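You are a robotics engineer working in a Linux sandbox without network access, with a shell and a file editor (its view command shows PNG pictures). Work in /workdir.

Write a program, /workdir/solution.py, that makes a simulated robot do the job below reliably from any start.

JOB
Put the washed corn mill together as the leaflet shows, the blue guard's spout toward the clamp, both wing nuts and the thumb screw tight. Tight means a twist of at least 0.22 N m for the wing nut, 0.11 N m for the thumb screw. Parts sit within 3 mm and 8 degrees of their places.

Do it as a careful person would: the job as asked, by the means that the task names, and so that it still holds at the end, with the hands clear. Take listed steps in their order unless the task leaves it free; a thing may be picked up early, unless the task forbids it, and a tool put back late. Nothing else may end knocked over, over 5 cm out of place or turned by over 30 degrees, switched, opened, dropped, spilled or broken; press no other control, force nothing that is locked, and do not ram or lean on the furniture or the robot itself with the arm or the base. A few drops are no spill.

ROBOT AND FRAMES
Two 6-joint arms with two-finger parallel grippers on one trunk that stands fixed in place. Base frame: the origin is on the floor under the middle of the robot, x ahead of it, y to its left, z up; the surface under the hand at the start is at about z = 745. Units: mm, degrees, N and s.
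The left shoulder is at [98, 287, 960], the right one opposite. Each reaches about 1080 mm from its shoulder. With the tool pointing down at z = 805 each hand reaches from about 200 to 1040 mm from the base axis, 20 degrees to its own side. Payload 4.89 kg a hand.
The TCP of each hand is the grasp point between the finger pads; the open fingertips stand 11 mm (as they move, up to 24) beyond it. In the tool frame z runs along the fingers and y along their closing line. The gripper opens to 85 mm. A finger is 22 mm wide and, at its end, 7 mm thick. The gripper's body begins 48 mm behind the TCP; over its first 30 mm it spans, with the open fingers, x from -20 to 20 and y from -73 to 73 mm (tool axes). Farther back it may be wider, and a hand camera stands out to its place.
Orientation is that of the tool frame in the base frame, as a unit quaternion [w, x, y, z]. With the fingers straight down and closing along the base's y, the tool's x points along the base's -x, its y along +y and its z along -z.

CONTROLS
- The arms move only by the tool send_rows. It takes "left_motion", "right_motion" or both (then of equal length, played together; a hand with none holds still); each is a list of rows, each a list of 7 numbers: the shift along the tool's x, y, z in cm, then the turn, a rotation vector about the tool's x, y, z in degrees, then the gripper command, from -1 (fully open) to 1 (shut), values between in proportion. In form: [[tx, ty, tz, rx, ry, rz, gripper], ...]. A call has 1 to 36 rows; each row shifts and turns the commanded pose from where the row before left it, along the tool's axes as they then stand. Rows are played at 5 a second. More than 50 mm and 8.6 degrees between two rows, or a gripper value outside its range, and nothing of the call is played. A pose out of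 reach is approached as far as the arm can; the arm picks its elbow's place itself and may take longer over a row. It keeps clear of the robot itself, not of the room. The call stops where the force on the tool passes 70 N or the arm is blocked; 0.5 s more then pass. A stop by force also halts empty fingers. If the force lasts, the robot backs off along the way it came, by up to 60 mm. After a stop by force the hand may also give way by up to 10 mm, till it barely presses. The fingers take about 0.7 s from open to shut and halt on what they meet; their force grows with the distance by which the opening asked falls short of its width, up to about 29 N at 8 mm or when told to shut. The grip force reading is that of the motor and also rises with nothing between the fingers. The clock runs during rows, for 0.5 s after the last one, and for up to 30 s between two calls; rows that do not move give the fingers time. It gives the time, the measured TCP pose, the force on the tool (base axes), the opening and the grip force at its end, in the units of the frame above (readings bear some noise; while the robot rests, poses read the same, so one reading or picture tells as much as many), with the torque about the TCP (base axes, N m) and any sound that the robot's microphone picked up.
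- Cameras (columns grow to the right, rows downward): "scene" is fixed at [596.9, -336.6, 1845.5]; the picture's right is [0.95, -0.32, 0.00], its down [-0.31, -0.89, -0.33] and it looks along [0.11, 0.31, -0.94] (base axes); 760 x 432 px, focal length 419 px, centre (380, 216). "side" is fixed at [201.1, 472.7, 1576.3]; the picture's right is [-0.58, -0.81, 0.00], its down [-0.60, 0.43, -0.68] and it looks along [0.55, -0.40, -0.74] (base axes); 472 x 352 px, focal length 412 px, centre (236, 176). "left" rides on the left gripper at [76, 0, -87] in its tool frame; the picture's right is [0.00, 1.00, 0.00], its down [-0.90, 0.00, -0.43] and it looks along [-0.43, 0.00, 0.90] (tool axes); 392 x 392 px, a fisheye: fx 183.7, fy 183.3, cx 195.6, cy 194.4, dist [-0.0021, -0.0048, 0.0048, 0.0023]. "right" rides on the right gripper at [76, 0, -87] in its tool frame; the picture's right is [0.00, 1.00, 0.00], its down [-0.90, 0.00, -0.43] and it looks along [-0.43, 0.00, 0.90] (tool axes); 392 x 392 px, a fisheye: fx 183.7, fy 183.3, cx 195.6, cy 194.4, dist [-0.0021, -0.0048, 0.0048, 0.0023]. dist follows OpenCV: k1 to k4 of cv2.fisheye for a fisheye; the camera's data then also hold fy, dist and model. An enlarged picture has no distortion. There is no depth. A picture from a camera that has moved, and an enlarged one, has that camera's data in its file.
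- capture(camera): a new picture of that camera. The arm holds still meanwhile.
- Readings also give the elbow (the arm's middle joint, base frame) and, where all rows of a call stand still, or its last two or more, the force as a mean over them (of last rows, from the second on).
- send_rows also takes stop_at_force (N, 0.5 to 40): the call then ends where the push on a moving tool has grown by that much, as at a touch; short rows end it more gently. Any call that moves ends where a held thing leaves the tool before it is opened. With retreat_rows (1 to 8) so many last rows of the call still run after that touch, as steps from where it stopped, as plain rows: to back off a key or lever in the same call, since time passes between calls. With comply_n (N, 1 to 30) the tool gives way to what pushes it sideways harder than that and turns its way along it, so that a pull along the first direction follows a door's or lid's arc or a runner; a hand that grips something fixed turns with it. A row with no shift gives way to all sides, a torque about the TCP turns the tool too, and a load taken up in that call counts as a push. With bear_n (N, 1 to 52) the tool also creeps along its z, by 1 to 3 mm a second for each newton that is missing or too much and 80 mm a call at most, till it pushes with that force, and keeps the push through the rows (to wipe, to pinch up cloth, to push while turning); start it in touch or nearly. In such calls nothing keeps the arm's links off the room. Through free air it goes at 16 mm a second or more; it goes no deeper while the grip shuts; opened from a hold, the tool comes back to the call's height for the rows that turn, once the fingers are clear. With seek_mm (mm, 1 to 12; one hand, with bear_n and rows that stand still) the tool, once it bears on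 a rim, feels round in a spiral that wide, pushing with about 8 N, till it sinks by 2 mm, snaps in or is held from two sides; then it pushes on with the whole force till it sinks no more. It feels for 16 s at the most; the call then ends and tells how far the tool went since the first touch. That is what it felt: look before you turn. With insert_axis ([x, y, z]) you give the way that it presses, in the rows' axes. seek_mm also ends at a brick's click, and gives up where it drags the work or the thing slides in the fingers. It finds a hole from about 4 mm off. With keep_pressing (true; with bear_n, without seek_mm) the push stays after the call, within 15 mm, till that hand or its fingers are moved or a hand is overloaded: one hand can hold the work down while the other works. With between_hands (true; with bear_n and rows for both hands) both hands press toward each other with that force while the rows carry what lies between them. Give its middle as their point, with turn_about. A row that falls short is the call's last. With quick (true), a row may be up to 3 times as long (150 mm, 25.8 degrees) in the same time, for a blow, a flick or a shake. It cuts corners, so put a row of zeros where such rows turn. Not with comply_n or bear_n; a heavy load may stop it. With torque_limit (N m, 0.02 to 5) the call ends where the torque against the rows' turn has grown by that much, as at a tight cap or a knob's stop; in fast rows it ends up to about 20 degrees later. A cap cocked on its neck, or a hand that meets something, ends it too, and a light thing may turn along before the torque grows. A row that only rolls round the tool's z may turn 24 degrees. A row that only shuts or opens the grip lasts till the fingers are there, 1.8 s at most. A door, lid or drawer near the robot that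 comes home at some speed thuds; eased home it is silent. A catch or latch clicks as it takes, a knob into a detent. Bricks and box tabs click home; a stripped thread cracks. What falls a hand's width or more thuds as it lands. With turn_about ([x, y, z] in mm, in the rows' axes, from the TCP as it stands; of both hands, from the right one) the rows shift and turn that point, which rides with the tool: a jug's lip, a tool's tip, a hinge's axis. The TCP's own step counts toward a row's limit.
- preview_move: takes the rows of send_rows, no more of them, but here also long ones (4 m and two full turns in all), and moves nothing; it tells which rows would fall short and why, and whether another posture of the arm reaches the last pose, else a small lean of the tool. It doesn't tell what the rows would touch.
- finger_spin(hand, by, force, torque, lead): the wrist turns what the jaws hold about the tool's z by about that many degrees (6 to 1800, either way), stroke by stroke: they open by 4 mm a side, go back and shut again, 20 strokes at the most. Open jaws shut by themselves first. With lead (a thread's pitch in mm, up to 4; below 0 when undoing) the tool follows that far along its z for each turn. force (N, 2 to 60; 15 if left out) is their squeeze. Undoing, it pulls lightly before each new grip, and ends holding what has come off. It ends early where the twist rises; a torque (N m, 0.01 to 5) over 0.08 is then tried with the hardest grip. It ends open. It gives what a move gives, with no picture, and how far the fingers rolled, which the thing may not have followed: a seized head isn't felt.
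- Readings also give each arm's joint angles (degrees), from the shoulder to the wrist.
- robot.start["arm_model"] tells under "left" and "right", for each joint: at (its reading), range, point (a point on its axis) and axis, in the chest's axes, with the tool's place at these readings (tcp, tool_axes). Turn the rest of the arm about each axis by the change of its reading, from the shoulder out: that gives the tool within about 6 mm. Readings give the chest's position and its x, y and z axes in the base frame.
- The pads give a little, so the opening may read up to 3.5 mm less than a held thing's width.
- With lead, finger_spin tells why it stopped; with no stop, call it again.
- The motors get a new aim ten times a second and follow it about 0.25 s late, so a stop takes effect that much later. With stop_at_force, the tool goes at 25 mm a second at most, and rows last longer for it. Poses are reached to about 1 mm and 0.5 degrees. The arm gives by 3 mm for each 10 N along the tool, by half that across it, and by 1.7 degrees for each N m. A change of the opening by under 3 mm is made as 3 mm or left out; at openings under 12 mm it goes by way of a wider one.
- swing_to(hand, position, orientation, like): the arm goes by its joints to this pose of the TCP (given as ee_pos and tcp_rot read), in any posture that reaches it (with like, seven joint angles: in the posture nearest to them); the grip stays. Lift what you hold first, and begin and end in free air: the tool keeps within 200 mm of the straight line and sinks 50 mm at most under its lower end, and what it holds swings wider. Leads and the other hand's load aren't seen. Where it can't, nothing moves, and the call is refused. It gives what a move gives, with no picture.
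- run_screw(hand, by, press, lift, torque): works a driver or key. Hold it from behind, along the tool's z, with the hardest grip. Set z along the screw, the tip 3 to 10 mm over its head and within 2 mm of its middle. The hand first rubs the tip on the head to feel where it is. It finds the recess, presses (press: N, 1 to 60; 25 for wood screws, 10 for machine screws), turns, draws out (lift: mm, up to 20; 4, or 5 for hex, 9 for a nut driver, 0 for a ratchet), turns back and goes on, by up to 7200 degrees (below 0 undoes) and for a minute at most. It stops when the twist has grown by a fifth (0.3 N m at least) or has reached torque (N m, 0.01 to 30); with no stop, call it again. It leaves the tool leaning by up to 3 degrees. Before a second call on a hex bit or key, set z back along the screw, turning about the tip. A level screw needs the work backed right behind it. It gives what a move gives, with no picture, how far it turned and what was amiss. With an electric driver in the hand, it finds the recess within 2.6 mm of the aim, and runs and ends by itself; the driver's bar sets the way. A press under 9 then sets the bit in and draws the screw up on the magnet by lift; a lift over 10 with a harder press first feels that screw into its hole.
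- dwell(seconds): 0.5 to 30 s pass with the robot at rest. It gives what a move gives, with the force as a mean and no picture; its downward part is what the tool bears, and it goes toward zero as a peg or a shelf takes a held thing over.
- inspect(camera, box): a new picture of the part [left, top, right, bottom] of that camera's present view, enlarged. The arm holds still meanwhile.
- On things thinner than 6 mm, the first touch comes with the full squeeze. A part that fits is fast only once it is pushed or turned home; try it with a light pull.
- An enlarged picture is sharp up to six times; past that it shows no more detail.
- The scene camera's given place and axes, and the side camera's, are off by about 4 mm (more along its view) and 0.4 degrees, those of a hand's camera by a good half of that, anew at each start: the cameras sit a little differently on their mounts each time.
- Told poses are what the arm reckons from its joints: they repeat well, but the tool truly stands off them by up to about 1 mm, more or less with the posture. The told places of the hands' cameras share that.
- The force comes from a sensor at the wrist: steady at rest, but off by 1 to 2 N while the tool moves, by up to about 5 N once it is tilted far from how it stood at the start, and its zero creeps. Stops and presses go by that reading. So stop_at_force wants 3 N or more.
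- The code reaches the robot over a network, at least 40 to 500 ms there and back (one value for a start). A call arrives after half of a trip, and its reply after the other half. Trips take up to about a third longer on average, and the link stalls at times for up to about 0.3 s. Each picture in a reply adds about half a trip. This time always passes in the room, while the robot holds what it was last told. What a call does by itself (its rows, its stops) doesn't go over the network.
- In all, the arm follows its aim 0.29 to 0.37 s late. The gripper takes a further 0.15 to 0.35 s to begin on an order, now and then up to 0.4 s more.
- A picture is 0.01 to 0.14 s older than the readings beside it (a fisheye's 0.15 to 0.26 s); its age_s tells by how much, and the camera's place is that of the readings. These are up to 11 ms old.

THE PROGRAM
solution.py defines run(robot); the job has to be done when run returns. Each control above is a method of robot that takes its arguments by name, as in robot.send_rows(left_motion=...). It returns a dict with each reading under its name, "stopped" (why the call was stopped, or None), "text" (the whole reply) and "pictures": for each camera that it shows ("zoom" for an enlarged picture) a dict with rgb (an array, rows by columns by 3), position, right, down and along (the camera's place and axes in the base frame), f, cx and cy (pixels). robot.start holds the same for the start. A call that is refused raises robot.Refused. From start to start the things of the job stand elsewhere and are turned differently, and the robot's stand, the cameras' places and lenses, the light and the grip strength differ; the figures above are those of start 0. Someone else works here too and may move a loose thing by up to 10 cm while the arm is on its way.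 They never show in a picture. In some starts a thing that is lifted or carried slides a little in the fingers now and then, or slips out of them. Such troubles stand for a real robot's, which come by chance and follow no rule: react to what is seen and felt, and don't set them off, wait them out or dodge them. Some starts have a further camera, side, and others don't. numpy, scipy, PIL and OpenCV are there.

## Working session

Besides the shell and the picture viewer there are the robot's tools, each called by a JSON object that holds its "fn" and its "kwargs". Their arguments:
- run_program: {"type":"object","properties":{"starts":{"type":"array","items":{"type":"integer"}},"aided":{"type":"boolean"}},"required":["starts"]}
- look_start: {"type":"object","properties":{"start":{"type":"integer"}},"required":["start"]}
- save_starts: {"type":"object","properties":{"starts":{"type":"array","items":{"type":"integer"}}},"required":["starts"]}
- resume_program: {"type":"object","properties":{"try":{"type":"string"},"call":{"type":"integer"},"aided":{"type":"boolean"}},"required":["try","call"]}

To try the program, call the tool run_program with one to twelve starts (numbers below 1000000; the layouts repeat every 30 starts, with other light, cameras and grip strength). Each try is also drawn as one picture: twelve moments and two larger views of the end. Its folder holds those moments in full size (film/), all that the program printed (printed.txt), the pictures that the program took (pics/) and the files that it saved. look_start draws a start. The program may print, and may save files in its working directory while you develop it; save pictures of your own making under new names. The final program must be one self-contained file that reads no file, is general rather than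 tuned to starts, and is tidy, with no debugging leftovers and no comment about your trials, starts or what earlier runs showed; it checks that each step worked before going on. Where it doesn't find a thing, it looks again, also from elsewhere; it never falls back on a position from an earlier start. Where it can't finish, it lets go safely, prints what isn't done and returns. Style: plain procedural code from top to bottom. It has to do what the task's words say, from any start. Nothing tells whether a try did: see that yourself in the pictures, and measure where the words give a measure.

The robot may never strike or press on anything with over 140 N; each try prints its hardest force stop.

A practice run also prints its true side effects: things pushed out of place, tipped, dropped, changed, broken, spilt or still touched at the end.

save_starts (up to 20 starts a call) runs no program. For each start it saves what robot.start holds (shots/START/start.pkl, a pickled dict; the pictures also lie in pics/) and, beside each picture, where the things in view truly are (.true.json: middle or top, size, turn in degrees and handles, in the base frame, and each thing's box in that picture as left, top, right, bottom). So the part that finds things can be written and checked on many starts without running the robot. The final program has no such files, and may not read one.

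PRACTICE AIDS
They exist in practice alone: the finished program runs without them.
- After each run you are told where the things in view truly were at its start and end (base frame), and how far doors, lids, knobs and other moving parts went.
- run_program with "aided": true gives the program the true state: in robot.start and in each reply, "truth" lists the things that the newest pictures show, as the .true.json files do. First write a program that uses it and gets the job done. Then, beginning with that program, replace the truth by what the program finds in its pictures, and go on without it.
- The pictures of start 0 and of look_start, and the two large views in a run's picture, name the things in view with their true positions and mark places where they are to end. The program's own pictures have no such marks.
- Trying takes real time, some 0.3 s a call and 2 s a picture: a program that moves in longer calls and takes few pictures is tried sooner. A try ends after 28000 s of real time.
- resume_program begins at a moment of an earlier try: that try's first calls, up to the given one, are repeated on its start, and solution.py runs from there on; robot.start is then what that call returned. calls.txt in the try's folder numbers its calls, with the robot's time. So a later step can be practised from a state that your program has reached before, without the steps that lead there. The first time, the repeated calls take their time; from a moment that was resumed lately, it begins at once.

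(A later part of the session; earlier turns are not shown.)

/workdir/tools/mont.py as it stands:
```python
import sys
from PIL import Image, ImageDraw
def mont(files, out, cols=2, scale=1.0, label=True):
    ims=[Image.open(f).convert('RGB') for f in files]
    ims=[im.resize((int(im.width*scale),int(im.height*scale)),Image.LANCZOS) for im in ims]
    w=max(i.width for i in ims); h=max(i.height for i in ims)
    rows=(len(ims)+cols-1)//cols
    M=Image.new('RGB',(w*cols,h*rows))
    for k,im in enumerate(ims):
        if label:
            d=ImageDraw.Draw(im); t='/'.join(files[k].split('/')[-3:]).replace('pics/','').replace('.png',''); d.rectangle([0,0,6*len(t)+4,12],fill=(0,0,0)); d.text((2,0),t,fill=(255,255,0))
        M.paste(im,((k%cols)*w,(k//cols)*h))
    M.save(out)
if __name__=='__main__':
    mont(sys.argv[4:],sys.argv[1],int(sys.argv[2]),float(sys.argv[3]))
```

View /workdir/tmp/a.png

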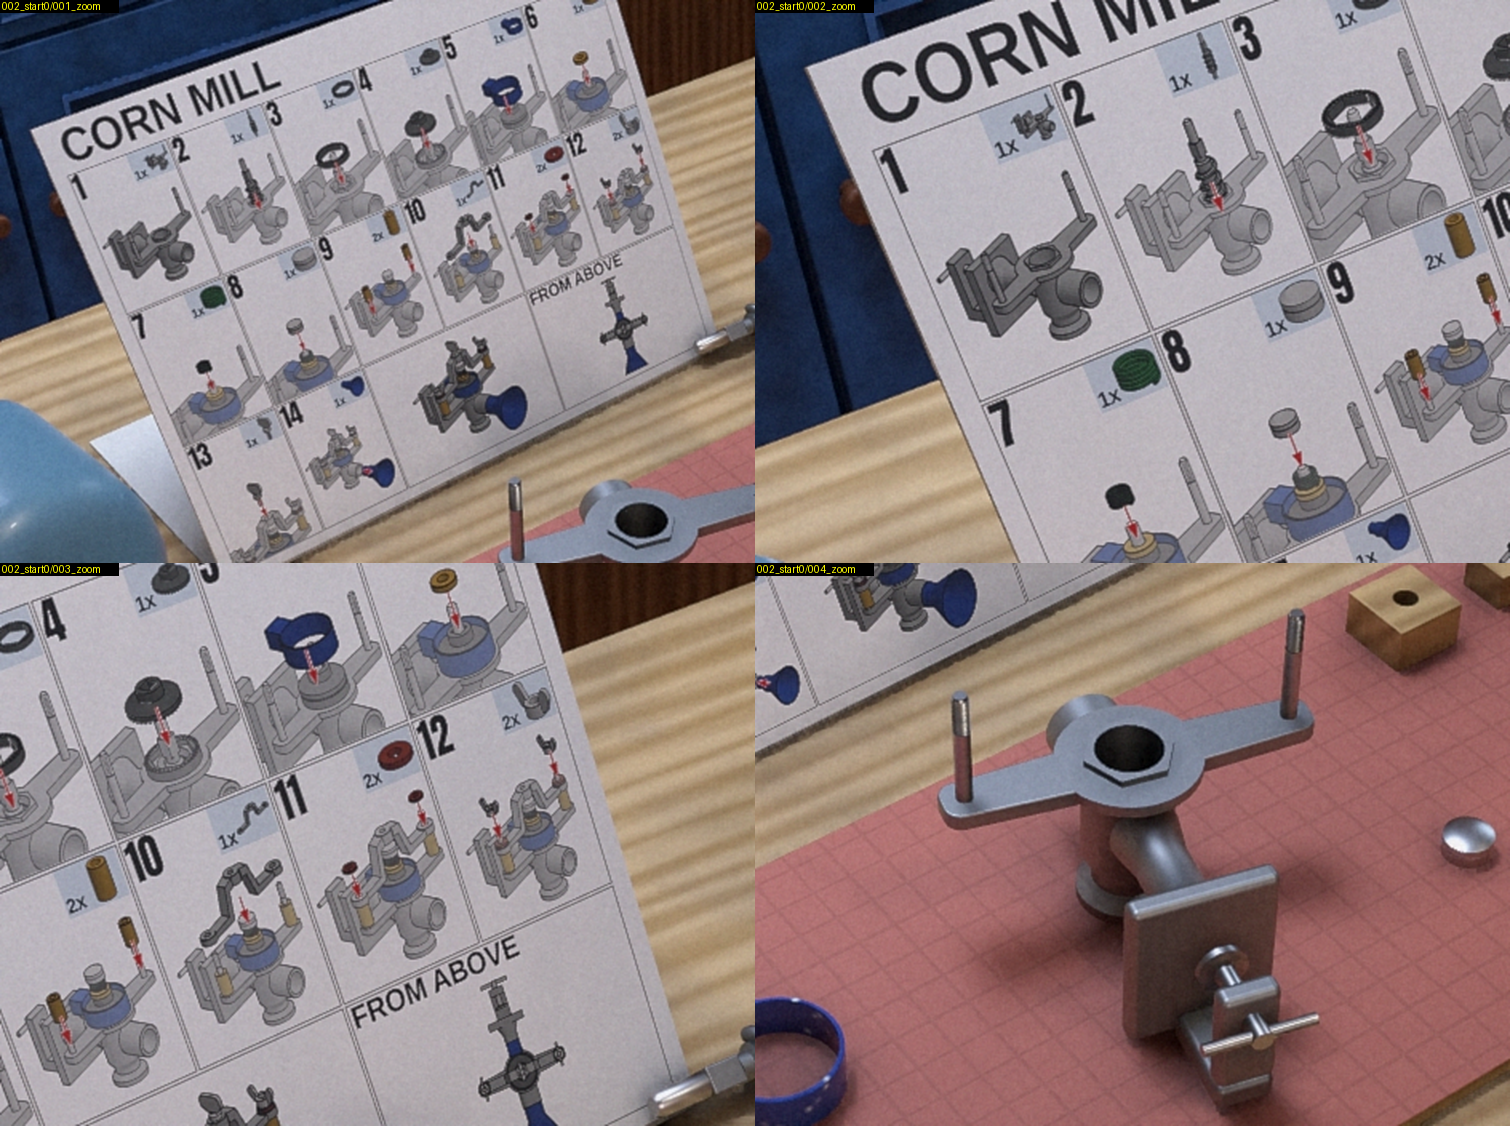

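View /workdir/tmp/b.png

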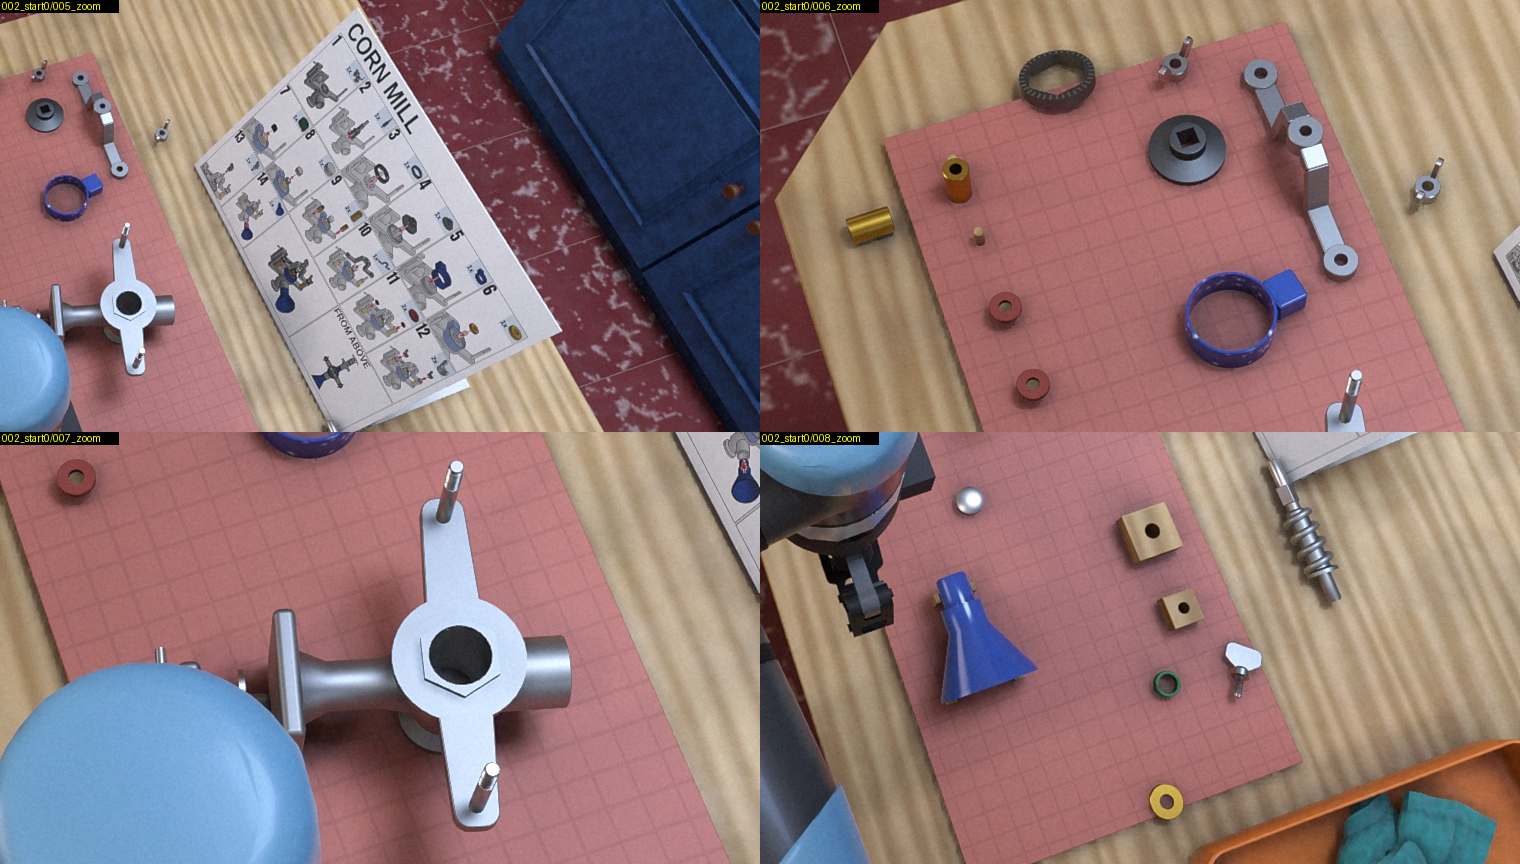

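```bash
cd /workdir; python3 tools/mont.py tmp/a.png 2 1.0 shots/{1,2,3,4,5,6}/pics/000_scene.png;python3 tools/mont.py tmp/b.png 2 1.0 shots/{7,8,9,10,11,12}/pics/000_scene.png; python3 tools/mont.py tmp/c.png 2 1.0 shots/{13,14,15,16,17,18,19}/pics/000_scene.png
cat > tools/truth.py <<'EOF'
import pickle,json,glob,sys
import numpy as np
def truth(s):
    out={}
    for f in sorted(glob.glob(f'/workdir/shots/{s}/pics/*.true.json')):
        for t in json.load(open(f))['things']:
            out[(t['name'],tuple(t['centre']))]=t
    return list(out.values())
if __name__=='__main__':
    T={s:truth(s) for s in range(20)}
    names=sorted({t['name'] for s in T for t in T[s]})
    for n in names:
        print(n)
        for s in T:
            for t in T[s]:
                if t['name']==n: print('  ',s,[int(c) for c in t['centre']],[int(c) for c in t['size']],int(t['yaw']),t['tilt'],[int(c) for c in t['foot_top_z']], {k:v for k,v in t.items() if k not in('name','centre','size','yaw','tilt','foot_top_z','box')} or '')
EOF
python3 tools/truth.py
```

```text
auger
   0 [1050, -290, 759] [30, 30, 134] 179 90 [738, 781] 
   1 [928, -148, 769] [30, 30, 134] -90 90 [754, 784] 
   2 [718, -208, 768] [30, 30, 134] -17 90 [750, 787] 
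   3 [870, -189, 769] [30, 30, 134] -3 90 [748, 790] 
   4 [871, -240, 769] [30, 30, 134] 88 90 [750, 789] 
   5 [975, -378, 812] [30, 30, 134] 90 0 [745, 879] 
   6 [1016, -344, 768] [30, 30, 134] 148 90 [750, 787] 
   7 [691, -310, 768] [30, 30, 134] -141 90 [750, 787] 
   8 [952, -363, 769] [30, 30, 134] -135 89 [750, 788] 
   9 [827, -159, 769] [30, 30, 134] 107 90 [753, 785] 
   10 [686, -94, 769] [30, 30, 134] 158 90 [749, 789] 
   11 [980, -543, 812] [30, 30, 134] 22 0 [745, 879] 
   12 [764, -262, 769] [30, 30, 134] 57 90 [750, 788] 
   13 [980, -494, 812] [30, 30, 134] 3 0 [745, 879] 
   14 [723, -152, 769] [30, 30, 134] -103 90 [752, 786] 
   15 [890, -161, 769] [30, 30, 134] -73 90 [751, 787] 
   16 [844, -190, 769] [30, 30, 134] 160 90 [754, 784] 
   17 [998, -458, 812] [30, 30, 134] -60 0 [745, 879] 
   18 [1010, -370, 812] [30, 30, 134] -151 0 [745, 879] 
   19 [803, -281, 768] [30, 30, 134] 93 90 [750, 787] 
fibre washer
   0 [705, 230, 766] [22, 22, 4] -90 0 [764, 768] 
   0 [705, 170, 766] [22, 22, 4] -90 0 [764, 768] 
   1 [705, 280, 766] [22, 22, 4] -90 0 [764, 768] 
   1 [705, 220, 766] [22, 22, 4] -90 0 [764, 768] 
   2 [705, 180, 766] [22, 22, 4] -90 0 [764, 768] 
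   2 [705, 120, 766] [22, 22, 4] -90 0 [764, 768] 
   3 [755, 230, 766] [22, 22, 4] -90 0 [764, 768] 
   3 [755, 170, 766] [22, 22, 4] -90 0 [764, 768] 
   4 [755, 180, 766] [22, 22, 4] -90 0 [764, 768] 
   4 [755, 120, 766] [22, 22, 4] -90 0 [764, 768] 
   5 [705, 180, 766] [22, 22, 4] -90 0 [764, 768] 
   5 [705, 120, 766] [22, 22, 4] -90 0 [764, 768] 
   6 [755, 180, 766] [22, 22, 4] -90 0 [764, 768] 
   6 [755, 120, 766] [22, 22, 4] -90 0 [764, 768] 
   7 [705, 280, 766] [22, 22, 4] -90 0 [764, 768] 
   7 [705, 220, 766] [22, 22, 4] -90 0 [764, 768] 
   8 [705, 280, 766] [22, 22, 4] -90 0 [764, 768] 
   8 [705, 220, 766] [22, 22, 4] -90 0 [764, 768] 
   9 [804, 240, 766] [22, 22, 4] -89 0 [764, 768] 
   9 [805, 180, 766] [22, 22, 4] -89 0 [764, 768] 
   10 [705, 230, 766] [22, 22, 4] -90 0 [764, 768] 
   10 [705, 170, 766] [22, 22, 4] -90 0 [764, 768] 
   11 [705, 80, 766] [22, 22, 4] -90 0 [764, 768] 
   11 [705, 20, 766] [22, 22, 4] -90 0 [764, 768] 
   12 [705, 180, 766] [22, 22, 4] -90 0 [764, 768] 
   12 [705, 120, 766] [22, 22, 4] -90 0 [764, 768] 
   13 [705, 80, 766] [22, 22, 4] -90 0 [764, 768] 
   13 [705, 20, 766] [22, 22, 4] -90 0 [764, 768] 
   14 [713, 192, 766] [22, 22, 4] -91 0 [764, 768] 
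   14 [712, 132, 766] [22, 22, 4] -91 0 [764, 768] 
   15 [705, 230, 766] [22, 22, 4] -90 0 [764, 768] 
   15 [705, 170, 766] [22, 22, 4] -90 0 [764, 768] 
   16 [705, 230, 766] [22, 22, 4] -90 0 [764, 768] 
   16 [705, 170, 766] [22, 22, 4] -90 0 [764, 768] 
   17 [705, 80, 766] [22, 22, 4] -90 0 [764, 768] 
   17 [705, 20, 766] [22, 22, 4] -90 0 [764, 768] 
   18 [709, 193, 766] [22, 22, 4] -90 0 [764, 768] 
   18 [709, 133, 766] [22, 22, 4] -90 0 [764, 768] 
   19 [705, 230, 766] [22, 22, 4] -90 0 [764, 768] 
   19 [705, 170, 766] [22, 22, 4] -90 0 [764, 768] 
hub burr
   0 [862, 310, 763] [54, 54, 19] 92 0 [754, 773] 
   1 [785, 310, 763] [54, 54, 19] -90 0 [754, 773] 
   2 [670, 320, 763] [54, 54, 19] 173 0 [754, 773] 
   3 [835, 260, 763] [54, 54, 19] -90 0 [754, 773] 
   4 [835, 210, 763] [54, 54, 19] -90 0 [754, 773] 
   5 [770, 282, 763] [54, 54, 19] 119 0 [754, 773] 
   6 [746, 344, 763] [54, 54, 19] -175 19 [744, 781] 
   7 [785, 310, 763] [54, 54, 19] -90 0 [754, 773] 
   8 [785, 310, 763] [54, 54, 19] -90 0 [754, 773] 
   9 [884, 271, 763] [54, 54, 19] -89 0 [754, 773] 
   10 [785, 293, 763] [54, 54, 19] -13 0 [754, 773] 
   11 [833, 135, 763] [54, 54, 19] 101 0 [754, 773] 
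   12 [785, 210, 763] [54, 54, 19] -90 0 [754, 773] 
   13 [763, 179, 763] [54, 54, 19] -12 0 [754, 773] 
   14 [793, 221, 763] [54, 54, 19] -91 0 [754, 773] 
   15 [785, 260, 763] [54, 54, 19] -90 0 [754, 773] 
   16 [785, 260, 763] [54, 54, 19] -90 0 [754, 773] 
   17 [785, 110, 763] [54, 54, 19] -90 0 [754, 773] 
   18 [789, 223, 763] [54, 54, 19] -90 0 [754, 773] 
   19 [788, 275, 763] [54, 54, 19] -79 0 [754, 773] 
meal guard
   0 [854, 175, 765] [83, 62, 22] -171 0 [754, 776] 
   1 [815, 223, 765] [83, 62, 22] -6 0 [754, 776] 
   2 [851, 74, 765] [83, 62, 22] 12 0 [754, 776] 
   3 [845, 165, 765] [83, 62, 22] -180 0 [754, 776] 
   4 [876, 90, 765] [83, 62, 22] 2 0 [754, 776] 
   5 [795, 115, 765] [83, 62, 22] 180 0 [754, 776] 
   6 [840, 149, 765] [83, 62, 22] -104 0 [754, 776] 
   7 [830, 185, 765] [83, 62, 22] 81 0 [754, 776] 
   8 [881, 225, 765] [83, 62, 22] 1 0 [754, 776] 
   9 [896, 177, 765] [83, 62, 22] -179 0 [754, 776] 
   10 [795, 165, 765] [83, 62, 22] -180 0 [754, 776] 
   11 [806, 19, 765] [83, 62, 22] 70 0 [754, 776] 
   12 [795, 115, 765] [83, 62, 22] 180 0 [754, 776] 
   13 [818, 19, 765] [83, 62, 22] 179 0 [754, 776] 
   14 [831, 97, 765] [83, 62, 22] -154 0 [754, 776] 
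   15 [795, 165, 765] [83, 62, 22] 180 0 [754, 776] 
   16 [841, 136, 765] [83, 62, 22] -159 0 [754, 776] 
   17 [795, 15, 765] [83, 62, 22] -180 0 [754, 776] 
   18 [799, 127, 765] [83, 62, 22] 180 0 [754, 776] 
   19 [795, 165, 765] [83, 62, 22] 180 0 [754, 776] 
mill body
   0 [804, -9, 826] [212, 178, 144] -15 0 [754, 898] 
   1 [788, -25, 826] [212, 178, 144] -88 0 [754, 898] 
   2 [864, -167, 826] [212, 178, 144] 177 0 [754, 898] 
   3 [782, -22, 826] [212, 178, 144] 67 0 [754, 898] 
   4 [880, -82, 826] [212, 178, 144] 12 0 [754, 898] 
   5 [757, -101, 826] [212, 178, 144] 57 0 [754, 898] 
   6 [865, -52, 826] [212, 178, 144] -90 0 [754, 898] 
   7 [786, -20, 826] [212, 178, 144] 133 0 [754, 898] 
   8 [813, -16, 826] [212, 178, 144] 8 0 [754, 898] 
   9 [836, -21, 826] [212, 178, 144] -1 0 [754, 898] 
   10 [815, -2, 826] [212, 178, 144] -90 0 [754, 898] 
   11 [862, -248, 826] [212, 178, 144] 8 0 [754, 898] 
   12 [755, -47, 826] [212, 178, 144] 5 0 [754, 898] 
   13 [738, -195, 826] [212, 178, 144] -163 0 [754, 898] 
   14 [860, -74, 826] [212, 178, 144] 89 0 [754, 898] 
   15 [815, -2, 826] [212, 178, 144] -90 0 [754, 898] 
   16 [795, -13, 826] [212, 178, 144] -178 0 [754, 898] 
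   17 [855, -204, 826] [212, 178, 144] 110 0 [754, 898] 
   18 [791, -59, 826] [212, 178, 144] -8 0 [754, 898] 
   19 [843, -16, 826] [212, 178, 144] 24 0 [754, 898] 
mill hopper
   0 [730, -279, 796] [83, 83, 96] 90 91 [754, 839] 
   1 [730, -229, 796] [83, 83, 96] 90 91 [754, 839] 
   2 [730, -329, 796] [83, 83, 96] 90 91 [754, 839] 
   3 [780, -279, 796] [83, 83, 96] 90 91 [754, 839] 
   4 [780, -329, 796] [83, 83, 96] 90 91 [754, 839] 
   5 [730, -329, 796] [83, 83, 96] 90 91 [754, 839] 
   6 [780, -329, 796] [83, 83, 96] 90 91 [754, 839] 
   7 [730, -229, 796] [83, 83, 96] 90 91 [754, 839] 
   8 [730, -229, 796] [83, 83, 96] 90 91 [754, 839] 
   9 [837, -269, 796] [83, 83, 96] 91 91 [754, 839] 
   10 [730, -279, 796] [83, 83, 96] 90 91 [754, 839] 
   11 [730, -429, 796] [83, 83, 96] 90 91 [754, 839] 
   12 [730, -329, 796] [83, 83, 96] 90 91 [754, 839] 
   13 [730, -429, 796] [83, 83, 96] 90 91 [754, 839] 
   14 [730, -318, 796] [83, 83, 96] 89 91 [754, 839] 
   15 [730, -279, 796] [83, 83, 96] 90 91 [754, 839] 
   16 [730, -279, 796] [83, 83, 96] 90 91 [754, 839] 
   17 [730, -429, 796] [83, 83, 96] 90 91 [754, 839] 
   18 [732, -317, 796] [83, 83, 96] 90 91 [754, 839] 
   19 [730, -279, 796] [83, 83, 96] 90 91 [754, 839] 
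mill spring
   0 [879, -374, 761] [22, 22, 14] 174 0 [754, 768] 
   1 [783, -315, 761] [22, 22, 14] -83 0 [754, 768] 
   2 [784, -501, 761] [22, 22, 14] 20 0 [754, 768] 
   3 [857, -417, 761] [22, 22, 14] 58 0 [754, 768] 
   4 [868, -397, 761] [22, 22, 14] 52 0 [754, 768] 
   5 [917, -504, 761] [22, 22, 14] -36 0 [754, 768] 
   6 [873, -416, 761] [22, 22, 14] -177 0 [754, 768] 
   7 [836, -312, 761] [22, 22, 14] -74 0 [754, 768] 
   8 [778, -358, 761] [22, 22, 14] -154 0 [754, 768] 
   9 [963, -390, 761] [22, 22, 14] -28 0 [754, 768] 
   10 [760, -427, 761] [22, 22, 14] 153 0 [754, 768] 
   11 [921, -593, 761] [22, 22, 14] -80 0 [754, 768] 
   12 [726, -423, 761] [22, 22, 14] -32 0 [754, 768] 
   13 [897, -514, 761] [22, 22, 14] -42 0 [754, 768] 
   14 [773, -461, 761] [22, 22, 14] -8 0 [754, 768] 
   15 [871, -461, 761] [22, 22, 14] -86 0 [754, 768] 
   16 [856, -422, 761] [22, 22, 14] -164 0 [754, 768] 
   17 [871, -561, 761] [22, 22, 14] -107 0 [754, 768] 
   18 [747, -450, 761] [22, 22, 14] 71 0 [754, 768] 
   19 [944, -413, 761] [22, 22, 14] 23 0 [754, 768] 
mill yoke
   0 [930, 270, 779] [25, 181, 51] 0 0 [754, 805] 
   1 [958, 384, 779] [25, 181, 51] -156 0 [754, 805] 
   2 [959, 258, 779] [25, 181, 51] -18 0 [754, 805] 
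   3 [997, 286, 777] [25, 181, 51] -82 4 [745, 810] 
   4 [980, 220, 779] [25, 181, 51] 0 0 [754, 805] 
   5 [955, 235, 779] [25, 181, 51] 32 0 [754, 805] 
   6 [980, 220, 779] [25, 181, 51] 0 0 [754, 805] 
   7 [968, 354, 777] [25, 181, 51] 106 4 [745, 810] 
   8 [963, 410, 777] [25, 181, 51] 46 4 [745, 810] 
   9 [1048, 377, 779] [25, 181, 51] -13 0 [754, 805] 
   10 [977, 286, 777] [25, 181, 51] 117 4 [745, 810] 
   11 [930, 120, 779] [25, 181, 51] 0 0 [754, 805] 
   12 [962, 285, 779] [25, 181, 51] 171 0 [754, 805] 
   13 [930, 120, 779] [25, 181, 51] 0 0 [754, 805] 
   14 [957, 320, 779] [25, 181, 51] 178 0 [754, 805] 
   15 [926, 305, 779] [25, 181, 51] -9 0 [754, 805] 
   16 [947, 347, 779] [25, 181, 51] -149 0 [754, 805] 
   17 [999, 181, 760] [25, 181, 51] -180 96 [740, 780] 
   18 [973, 287, 777] [25, 181, 51] 11 4 [745, 810] 
   19 [930, 270, 779] [25, 181, 51] 0 0 [754, 805] 
ring burr
   0 [795, 394, 757] [47, 54, 9] 165 18 [743, 772] 
   1 [799, 449, 756] [47, 54, 9] 34 16 [742, 770] 
   2 [861, 235, 758] [47, 54, 9] 134 0 [754, 763] 
   3 [849, 361, 758] [47, 54, 9] -169 0 [754, 763] 
   4 [789, 320, 758] [47, 54, 9] 93 0 [754, 763] 
   5 [678, 316, 758] [47, 54, 9] -155 0 [754, 763] 
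   6 [842, 322, 758] [47, 54, 9] -30 0 [754, 763] 
   7 [785, 400, 758] [47, 54, 9] -90 0 [754, 763] 
   8 [738, 381, 758] [47, 54, 9] -99 0 [754, 763] 
   9 [902, 385, 758] [47, 54, 9] -49 0 [754, 763] 
   10 [757, 375, 758] [47, 54, 9] 1 0 [754, 763] 
   11 [756, 217, 758] [47, 54, 9] 174 0 [754, 763] 
   12 [752, 344, 757] [47, 54, 9] -97 19 [744, 770] 
   13 [660, 188, 757] [47, 54, 9] 51 18 [742, 772] 
   14 [795, 311, 758] [47, 54, 9] -91 0 [754, 763] 
   15 [785, 350, 758] [47, 54, 9] -90 0 [754, 763] 
   16 [798, 368, 758] [47, 54, 9] 54 0 [754, 763] 
   17 [762, 184, 758] [47, 54, 9] -124 0 [754, 763] 
   18 [789, 313, 758] [47, 54, 9] -90 0 [754, 763] 
   19 [785, 350, 758] [47, 54, 9] -90 0 [754, 763] 
spacer sleeve
   0 [638, 327, 753] [18, 18, 30] 91 90 [742, 765] 
   0 [703, 331, 769] [18, 18, 30] -115 0 [754, 784] 
   1 [855, 329, 769] [18, 18, 30] 155 0 [754, 784] 
   1 [801, 376, 769] [18, 18, 30] -38 0 [754, 784] 
   2 [668, 249, 769] [18, 18, 30] -159 0 [754, 784] 
   2 [796, 349, 760] [18, 18, 30] -11 0 [745, 775] 
   3 [742, 360, 769] [18, 18, 30] 87 0 [754, 784] 
   3 [713, 399, 760] [18, 18, 30] -96 0 [745, 775] 
   4 [692, 339, 753] [18, 18, 30] 87 90 [742, 765] 
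   4 [923, 349, 760] [18, 18, 30] -13 0 [745, 775] 
   5 [639, 235, 753] [18, 18, 30] 90 90 [742, 765] 
   5 [849, 223, 769] [18, 18, 30] -87 0 [754, 784] 
   6 [779, 273, 769] [18, 18, 30] 8 0 [754, 784] 
   6 [719, -72, 769] [18, 18, 30] 57 0 [754, 784] 
   7 [668, 338, 769] [18, 18, 30] 168 0 [754, 784] 
   7 [676, 391, 769] [18, 18, 30] -83 0 [754, 784] 
   8 [670, 373, 769] [18, 18, 30] 162 0 [754, 784] 
   8 [804, 467, 753] [18, 18, 30] 179 90 [742, 765] 
   9 [828, 398, 769] [18, 18, 30] -30 0 [754, 784] 
   9 [831, 340, 769] [18, 18, 30] 156 0 [754, 784] 
   10 [885, 415, 753] [18, 18, 30] -1 90 [742, 765] 
   10 [688, 411, 753] [18, 18, 30] -3 90 [742, 765] 
   11 [693, 197, 769] [18, 18, 30] -177 0 [754, 784] 
   11 [641, 233, 753] [18, 18, 30] 65 90 [742, 765] 
   12 [854, 330, 769] [18, 18, 30] 168 0 [754, 784] 
   12 [849, 234, 769] [18, 18, 30] 144 0 [754, 784] 
   13 [808, 270, 753] [18, 18, 30] 9 90 [742, 765] 
   13 [839, 210, 769] [18, 18, 30] -84 0 [754, 784] 
   14 [651, 315, 753] [18, 18, 30] -93 90 [742, 765] 
   14 [689, 263, 769] [18, 18, 30] -137 0 [754, 784] 
   15 [726, 361, 769] [18, 18, 30] -157 0 [754, 784] 
   15 [718, 303, 769] [18, 18, 30] -138 0 [754, 784] 
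   16 [735, 289, 769] [18, 18, 30] -1 0 [754, 784] 
   16 [725, 388, 769] [18, 18, 30] -163 0 [754, 784] 
   17 [701, 222, 769] [18, 18, 30] 169 0 [754, 784] 
   17 [823, 227, 769] [18, 18, 30] 115 0 [754, 784] 
   18 [686, 349, 769] [18, 18, 30] -30 0 [754, 784] 
   18 [872, 295, 769] [18, 18, 30] 10 0 [754, 784] 
   19 [643, 342, 753] [18, 18, 30] 90 90 [742, 765] 
   19 [716, 366, 769] [18, 18, 30] 156 0 [754, 784] 
thrust cup
   0 [775, -170, 760] [25, 25, 13] -173 0 [754, 767] 
   1 [836, -166, 760] [25, 25, 13] -36 0 [754, 767] 
   2 [1005, -394, 751] [25, 25, 13] 129 180 [745, 758] 
   3 [951, -213, 760] [25, 25, 13] 140 0 [754, 767] 
   4 [1055, -355, 751] [25, 25, 13] 3 0 [745, 758] 
   5 [939, -243, 760] [25, 25, 13] 30 0 [754, 767] 
   6 [800, -239, 760] [25, 25, 13] -103 0 [754, 767] 
   7 [1034, -293, 751] [25, 25, 13] -175 0 [745, 758] 
   8 [658, -126, 758] [25, 25, 13] -98 44 [742, 774] 
   9 [1067, -337, 760] [25, 25, 13] 158 0 [754, 767] 
   10 [1023, -309, 751] [25, 25, 13] 34 0 [745, 758] 
   11 [710, -304, 760] [25, 25, 13] 46 0 [754, 767] 
   12 [880, -212, 760] [25, 25, 13] 34 0 [754, 767] 
   13 [1023, -449, 751] [25, 25, 13] 92 0 [745, 758] 
   14 [862, -237, 760] [25, 25, 13] -111 0 [754, 767] 
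   15 [693, -180, 760] [25, 25, 13] -78 0 [754, 767] 
   16 [770, -175, 760] [25, 25, 13] -34 0 [754, 767] 
   17 [672, -249, 760] [25, 25, 13] 138 0 [754, 767] 
   18 [898, -226, 760] [25, 25, 13] 10 0 [754, 767] 
   19 [971, -194, 758] [25, 25, 13] -5 38 [745, 771] 
thrust ring
   0 [841, -461, 757] [28, 28, 6] -143 0 [754, 760] 
   1 [763, -397, 757] [28, 28, 6] 23 0 [754, 760] 
   2 [868, -509, 757] [28, 28, 6] 39 0 [754, 760] 
   3 [948, -428, 757] [28, 28, 6] -72 0 [754, 760] 
   4 [882, -471, 757] [28, 28, 6] -157 0 [754, 760] 
   5 [785, -476, 757] [28, 28, 6] 121 0 [754, 760] 
   6 [782, -435, 757] [28, 28, 6] -147 0 [754, 760] 
   7 [821, -414, 757] [28, 28, 6] -106 0 [754, 760] 
   8 [825, -414, 757] [28, 28, 6] -22 0 [754, 760] 
   9 [1017, -357, 757] [28, 28, 6] 140 0 [754, 760] 
   10 [855, -451, 757] [28, 28, 6] -113 0 [754, 760] 
   11 [783, -554, 757] [28, 28, 6] -64 0 [754, 760] 
   12 [864, -473, 757] [28, 28, 6] -149 0 [754, 760] 
   13 [748, -536, 757] [28, 28, 6] -49 0 [754, 760] 
   14 [872, -469, 757] [28, 28, 6] -30 0 [754, 760] 
   15 [720, -411, 757] [28, 28, 6] 143 0 [754, 760] 
   16 [768, -450, 757] [28, 28, 6] -149 0 [754, 760] 
   17 [784, -555, 757] [28, 28, 6] -105 0 [754, 760] 
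   18 [853, -398, 757] [28, 28, 6] 165 0 [754, 760] 
   19 [849, -453, 757] [28, 28, 6] -177 0 [754, 760] 
wing nut
   0 [876, 375, 764] [39, 18, 21] -144 0 [754, 775] 
   0 [1010, 231, 755] [39, 18, 21] 42 0 [745, 766] 
   1 [863, 385, 764] [39, 18, 21] -90 0 [754, 775] 
   1 [885, 174, 764] [39, 18, 21] 75 0 [754, 775] 
   2 [743, 234, 764] [39, 18, 21] 16 0 [754, 775] 
   2 [816, 164, 764] [39, 18, 21] 178 0 [754, 775] 
   3 [915, 367, 764] [39, 18, 21] -55 0 [754, 775] 
   3 [922, 193, 764] [39, 18, 21] 3 0 [754, 775] 
   4 [944, 280, 764] [39, 18, 21] 82 0 [754, 775] 
   4 [923, 174, 764] [39, 18, 21] 176 0 [754, 775] 
   5 [852, 303, 764] [39, 18, 21] -67 0 [754, 775] 
   5 [882, 105, 764] [39, 18, 21] 45 0 [754, 775] 
   6 [919, 232, 764] [39, 18, 21] 79 0 [754, 775] 
   6 [1054, 201, 755] [39, 18, 21] -163 0 [745, 766] 
   7 [895, 450, 759] [39, 18, 21] -88 44 [738, 781] 
   7 [867, 265, 764] [39, 18, 21] 28 0 [754, 775] 
   8 [856, 311, 764] [39, 18, 21] -120 0 [754, 775] 
   8 [1004, 257, 755] [39, 18, 21] -102 0 [745, 766] 
   9 [961, 348, 764] [39, 18, 21] -89 0 [754, 775] 
   9 [940, 244, 764] [39, 18, 21] 76 0 [754, 775] 
   10 [813, 372, 764] [39, 18, 21] -1 0 [754, 775] 
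   10 [922, 146, 764] [39, 18, 21] 95 0 [754, 775] 
   11 [855, 250, 759] [39, 18, 21] -72 41 [737, 781] 
   11 [883, 31, 764] [39, 18, 21] 121 0 [754, 775] 
   12 [723, 252, 764] [39, 18, 21] 19 0 [754, 775] 
   12 [904, 92, 764] [39, 18, 21] -15 0 [754, 775] 
   13 [870, 154, 764] [39, 18, 21] 109 0 [754, 775] 
   13 [1043, 80, 755] [39, 18, 21] 27 0 [745, 766] 
   14 [862, 223, 764] [39, 18, 21] -74 0 [754, 775] 
   14 [955, 121, 764] [39, 18, 21] -7 0 [754, 775] 
   15 [840, 415, 752] [39, 18, 21] 1 122 [739, 766] 
   15 [955, 123, 764] [39, 18, 21] 127 0 [754, 775] 
   16 [863, 335, 764] [39, 18, 21] -90 0 [754, 775] 
   16 [863, 250, 764] [39, 18, 21] -90 0 [754, 775] 
   17 [869, 235, 764] [39, 18, 21] 127 0 [754, 775] 
   17 [882, 32, 764] [39, 18, 21] 150 0 [754, 775] 
   18 [865, 345, 764] [39, 18, 21] 154 0 [754, 775] 
   18 [874, 166, 764] [39, 18, 21] 42 0 [754, 775] 
   19 [866, 400, 759] [39, 18, 21] 82 41 [738, 781] 
   19 [1056, 216, 755] [39, 18, 21] -97 0 [745, 766] 
```

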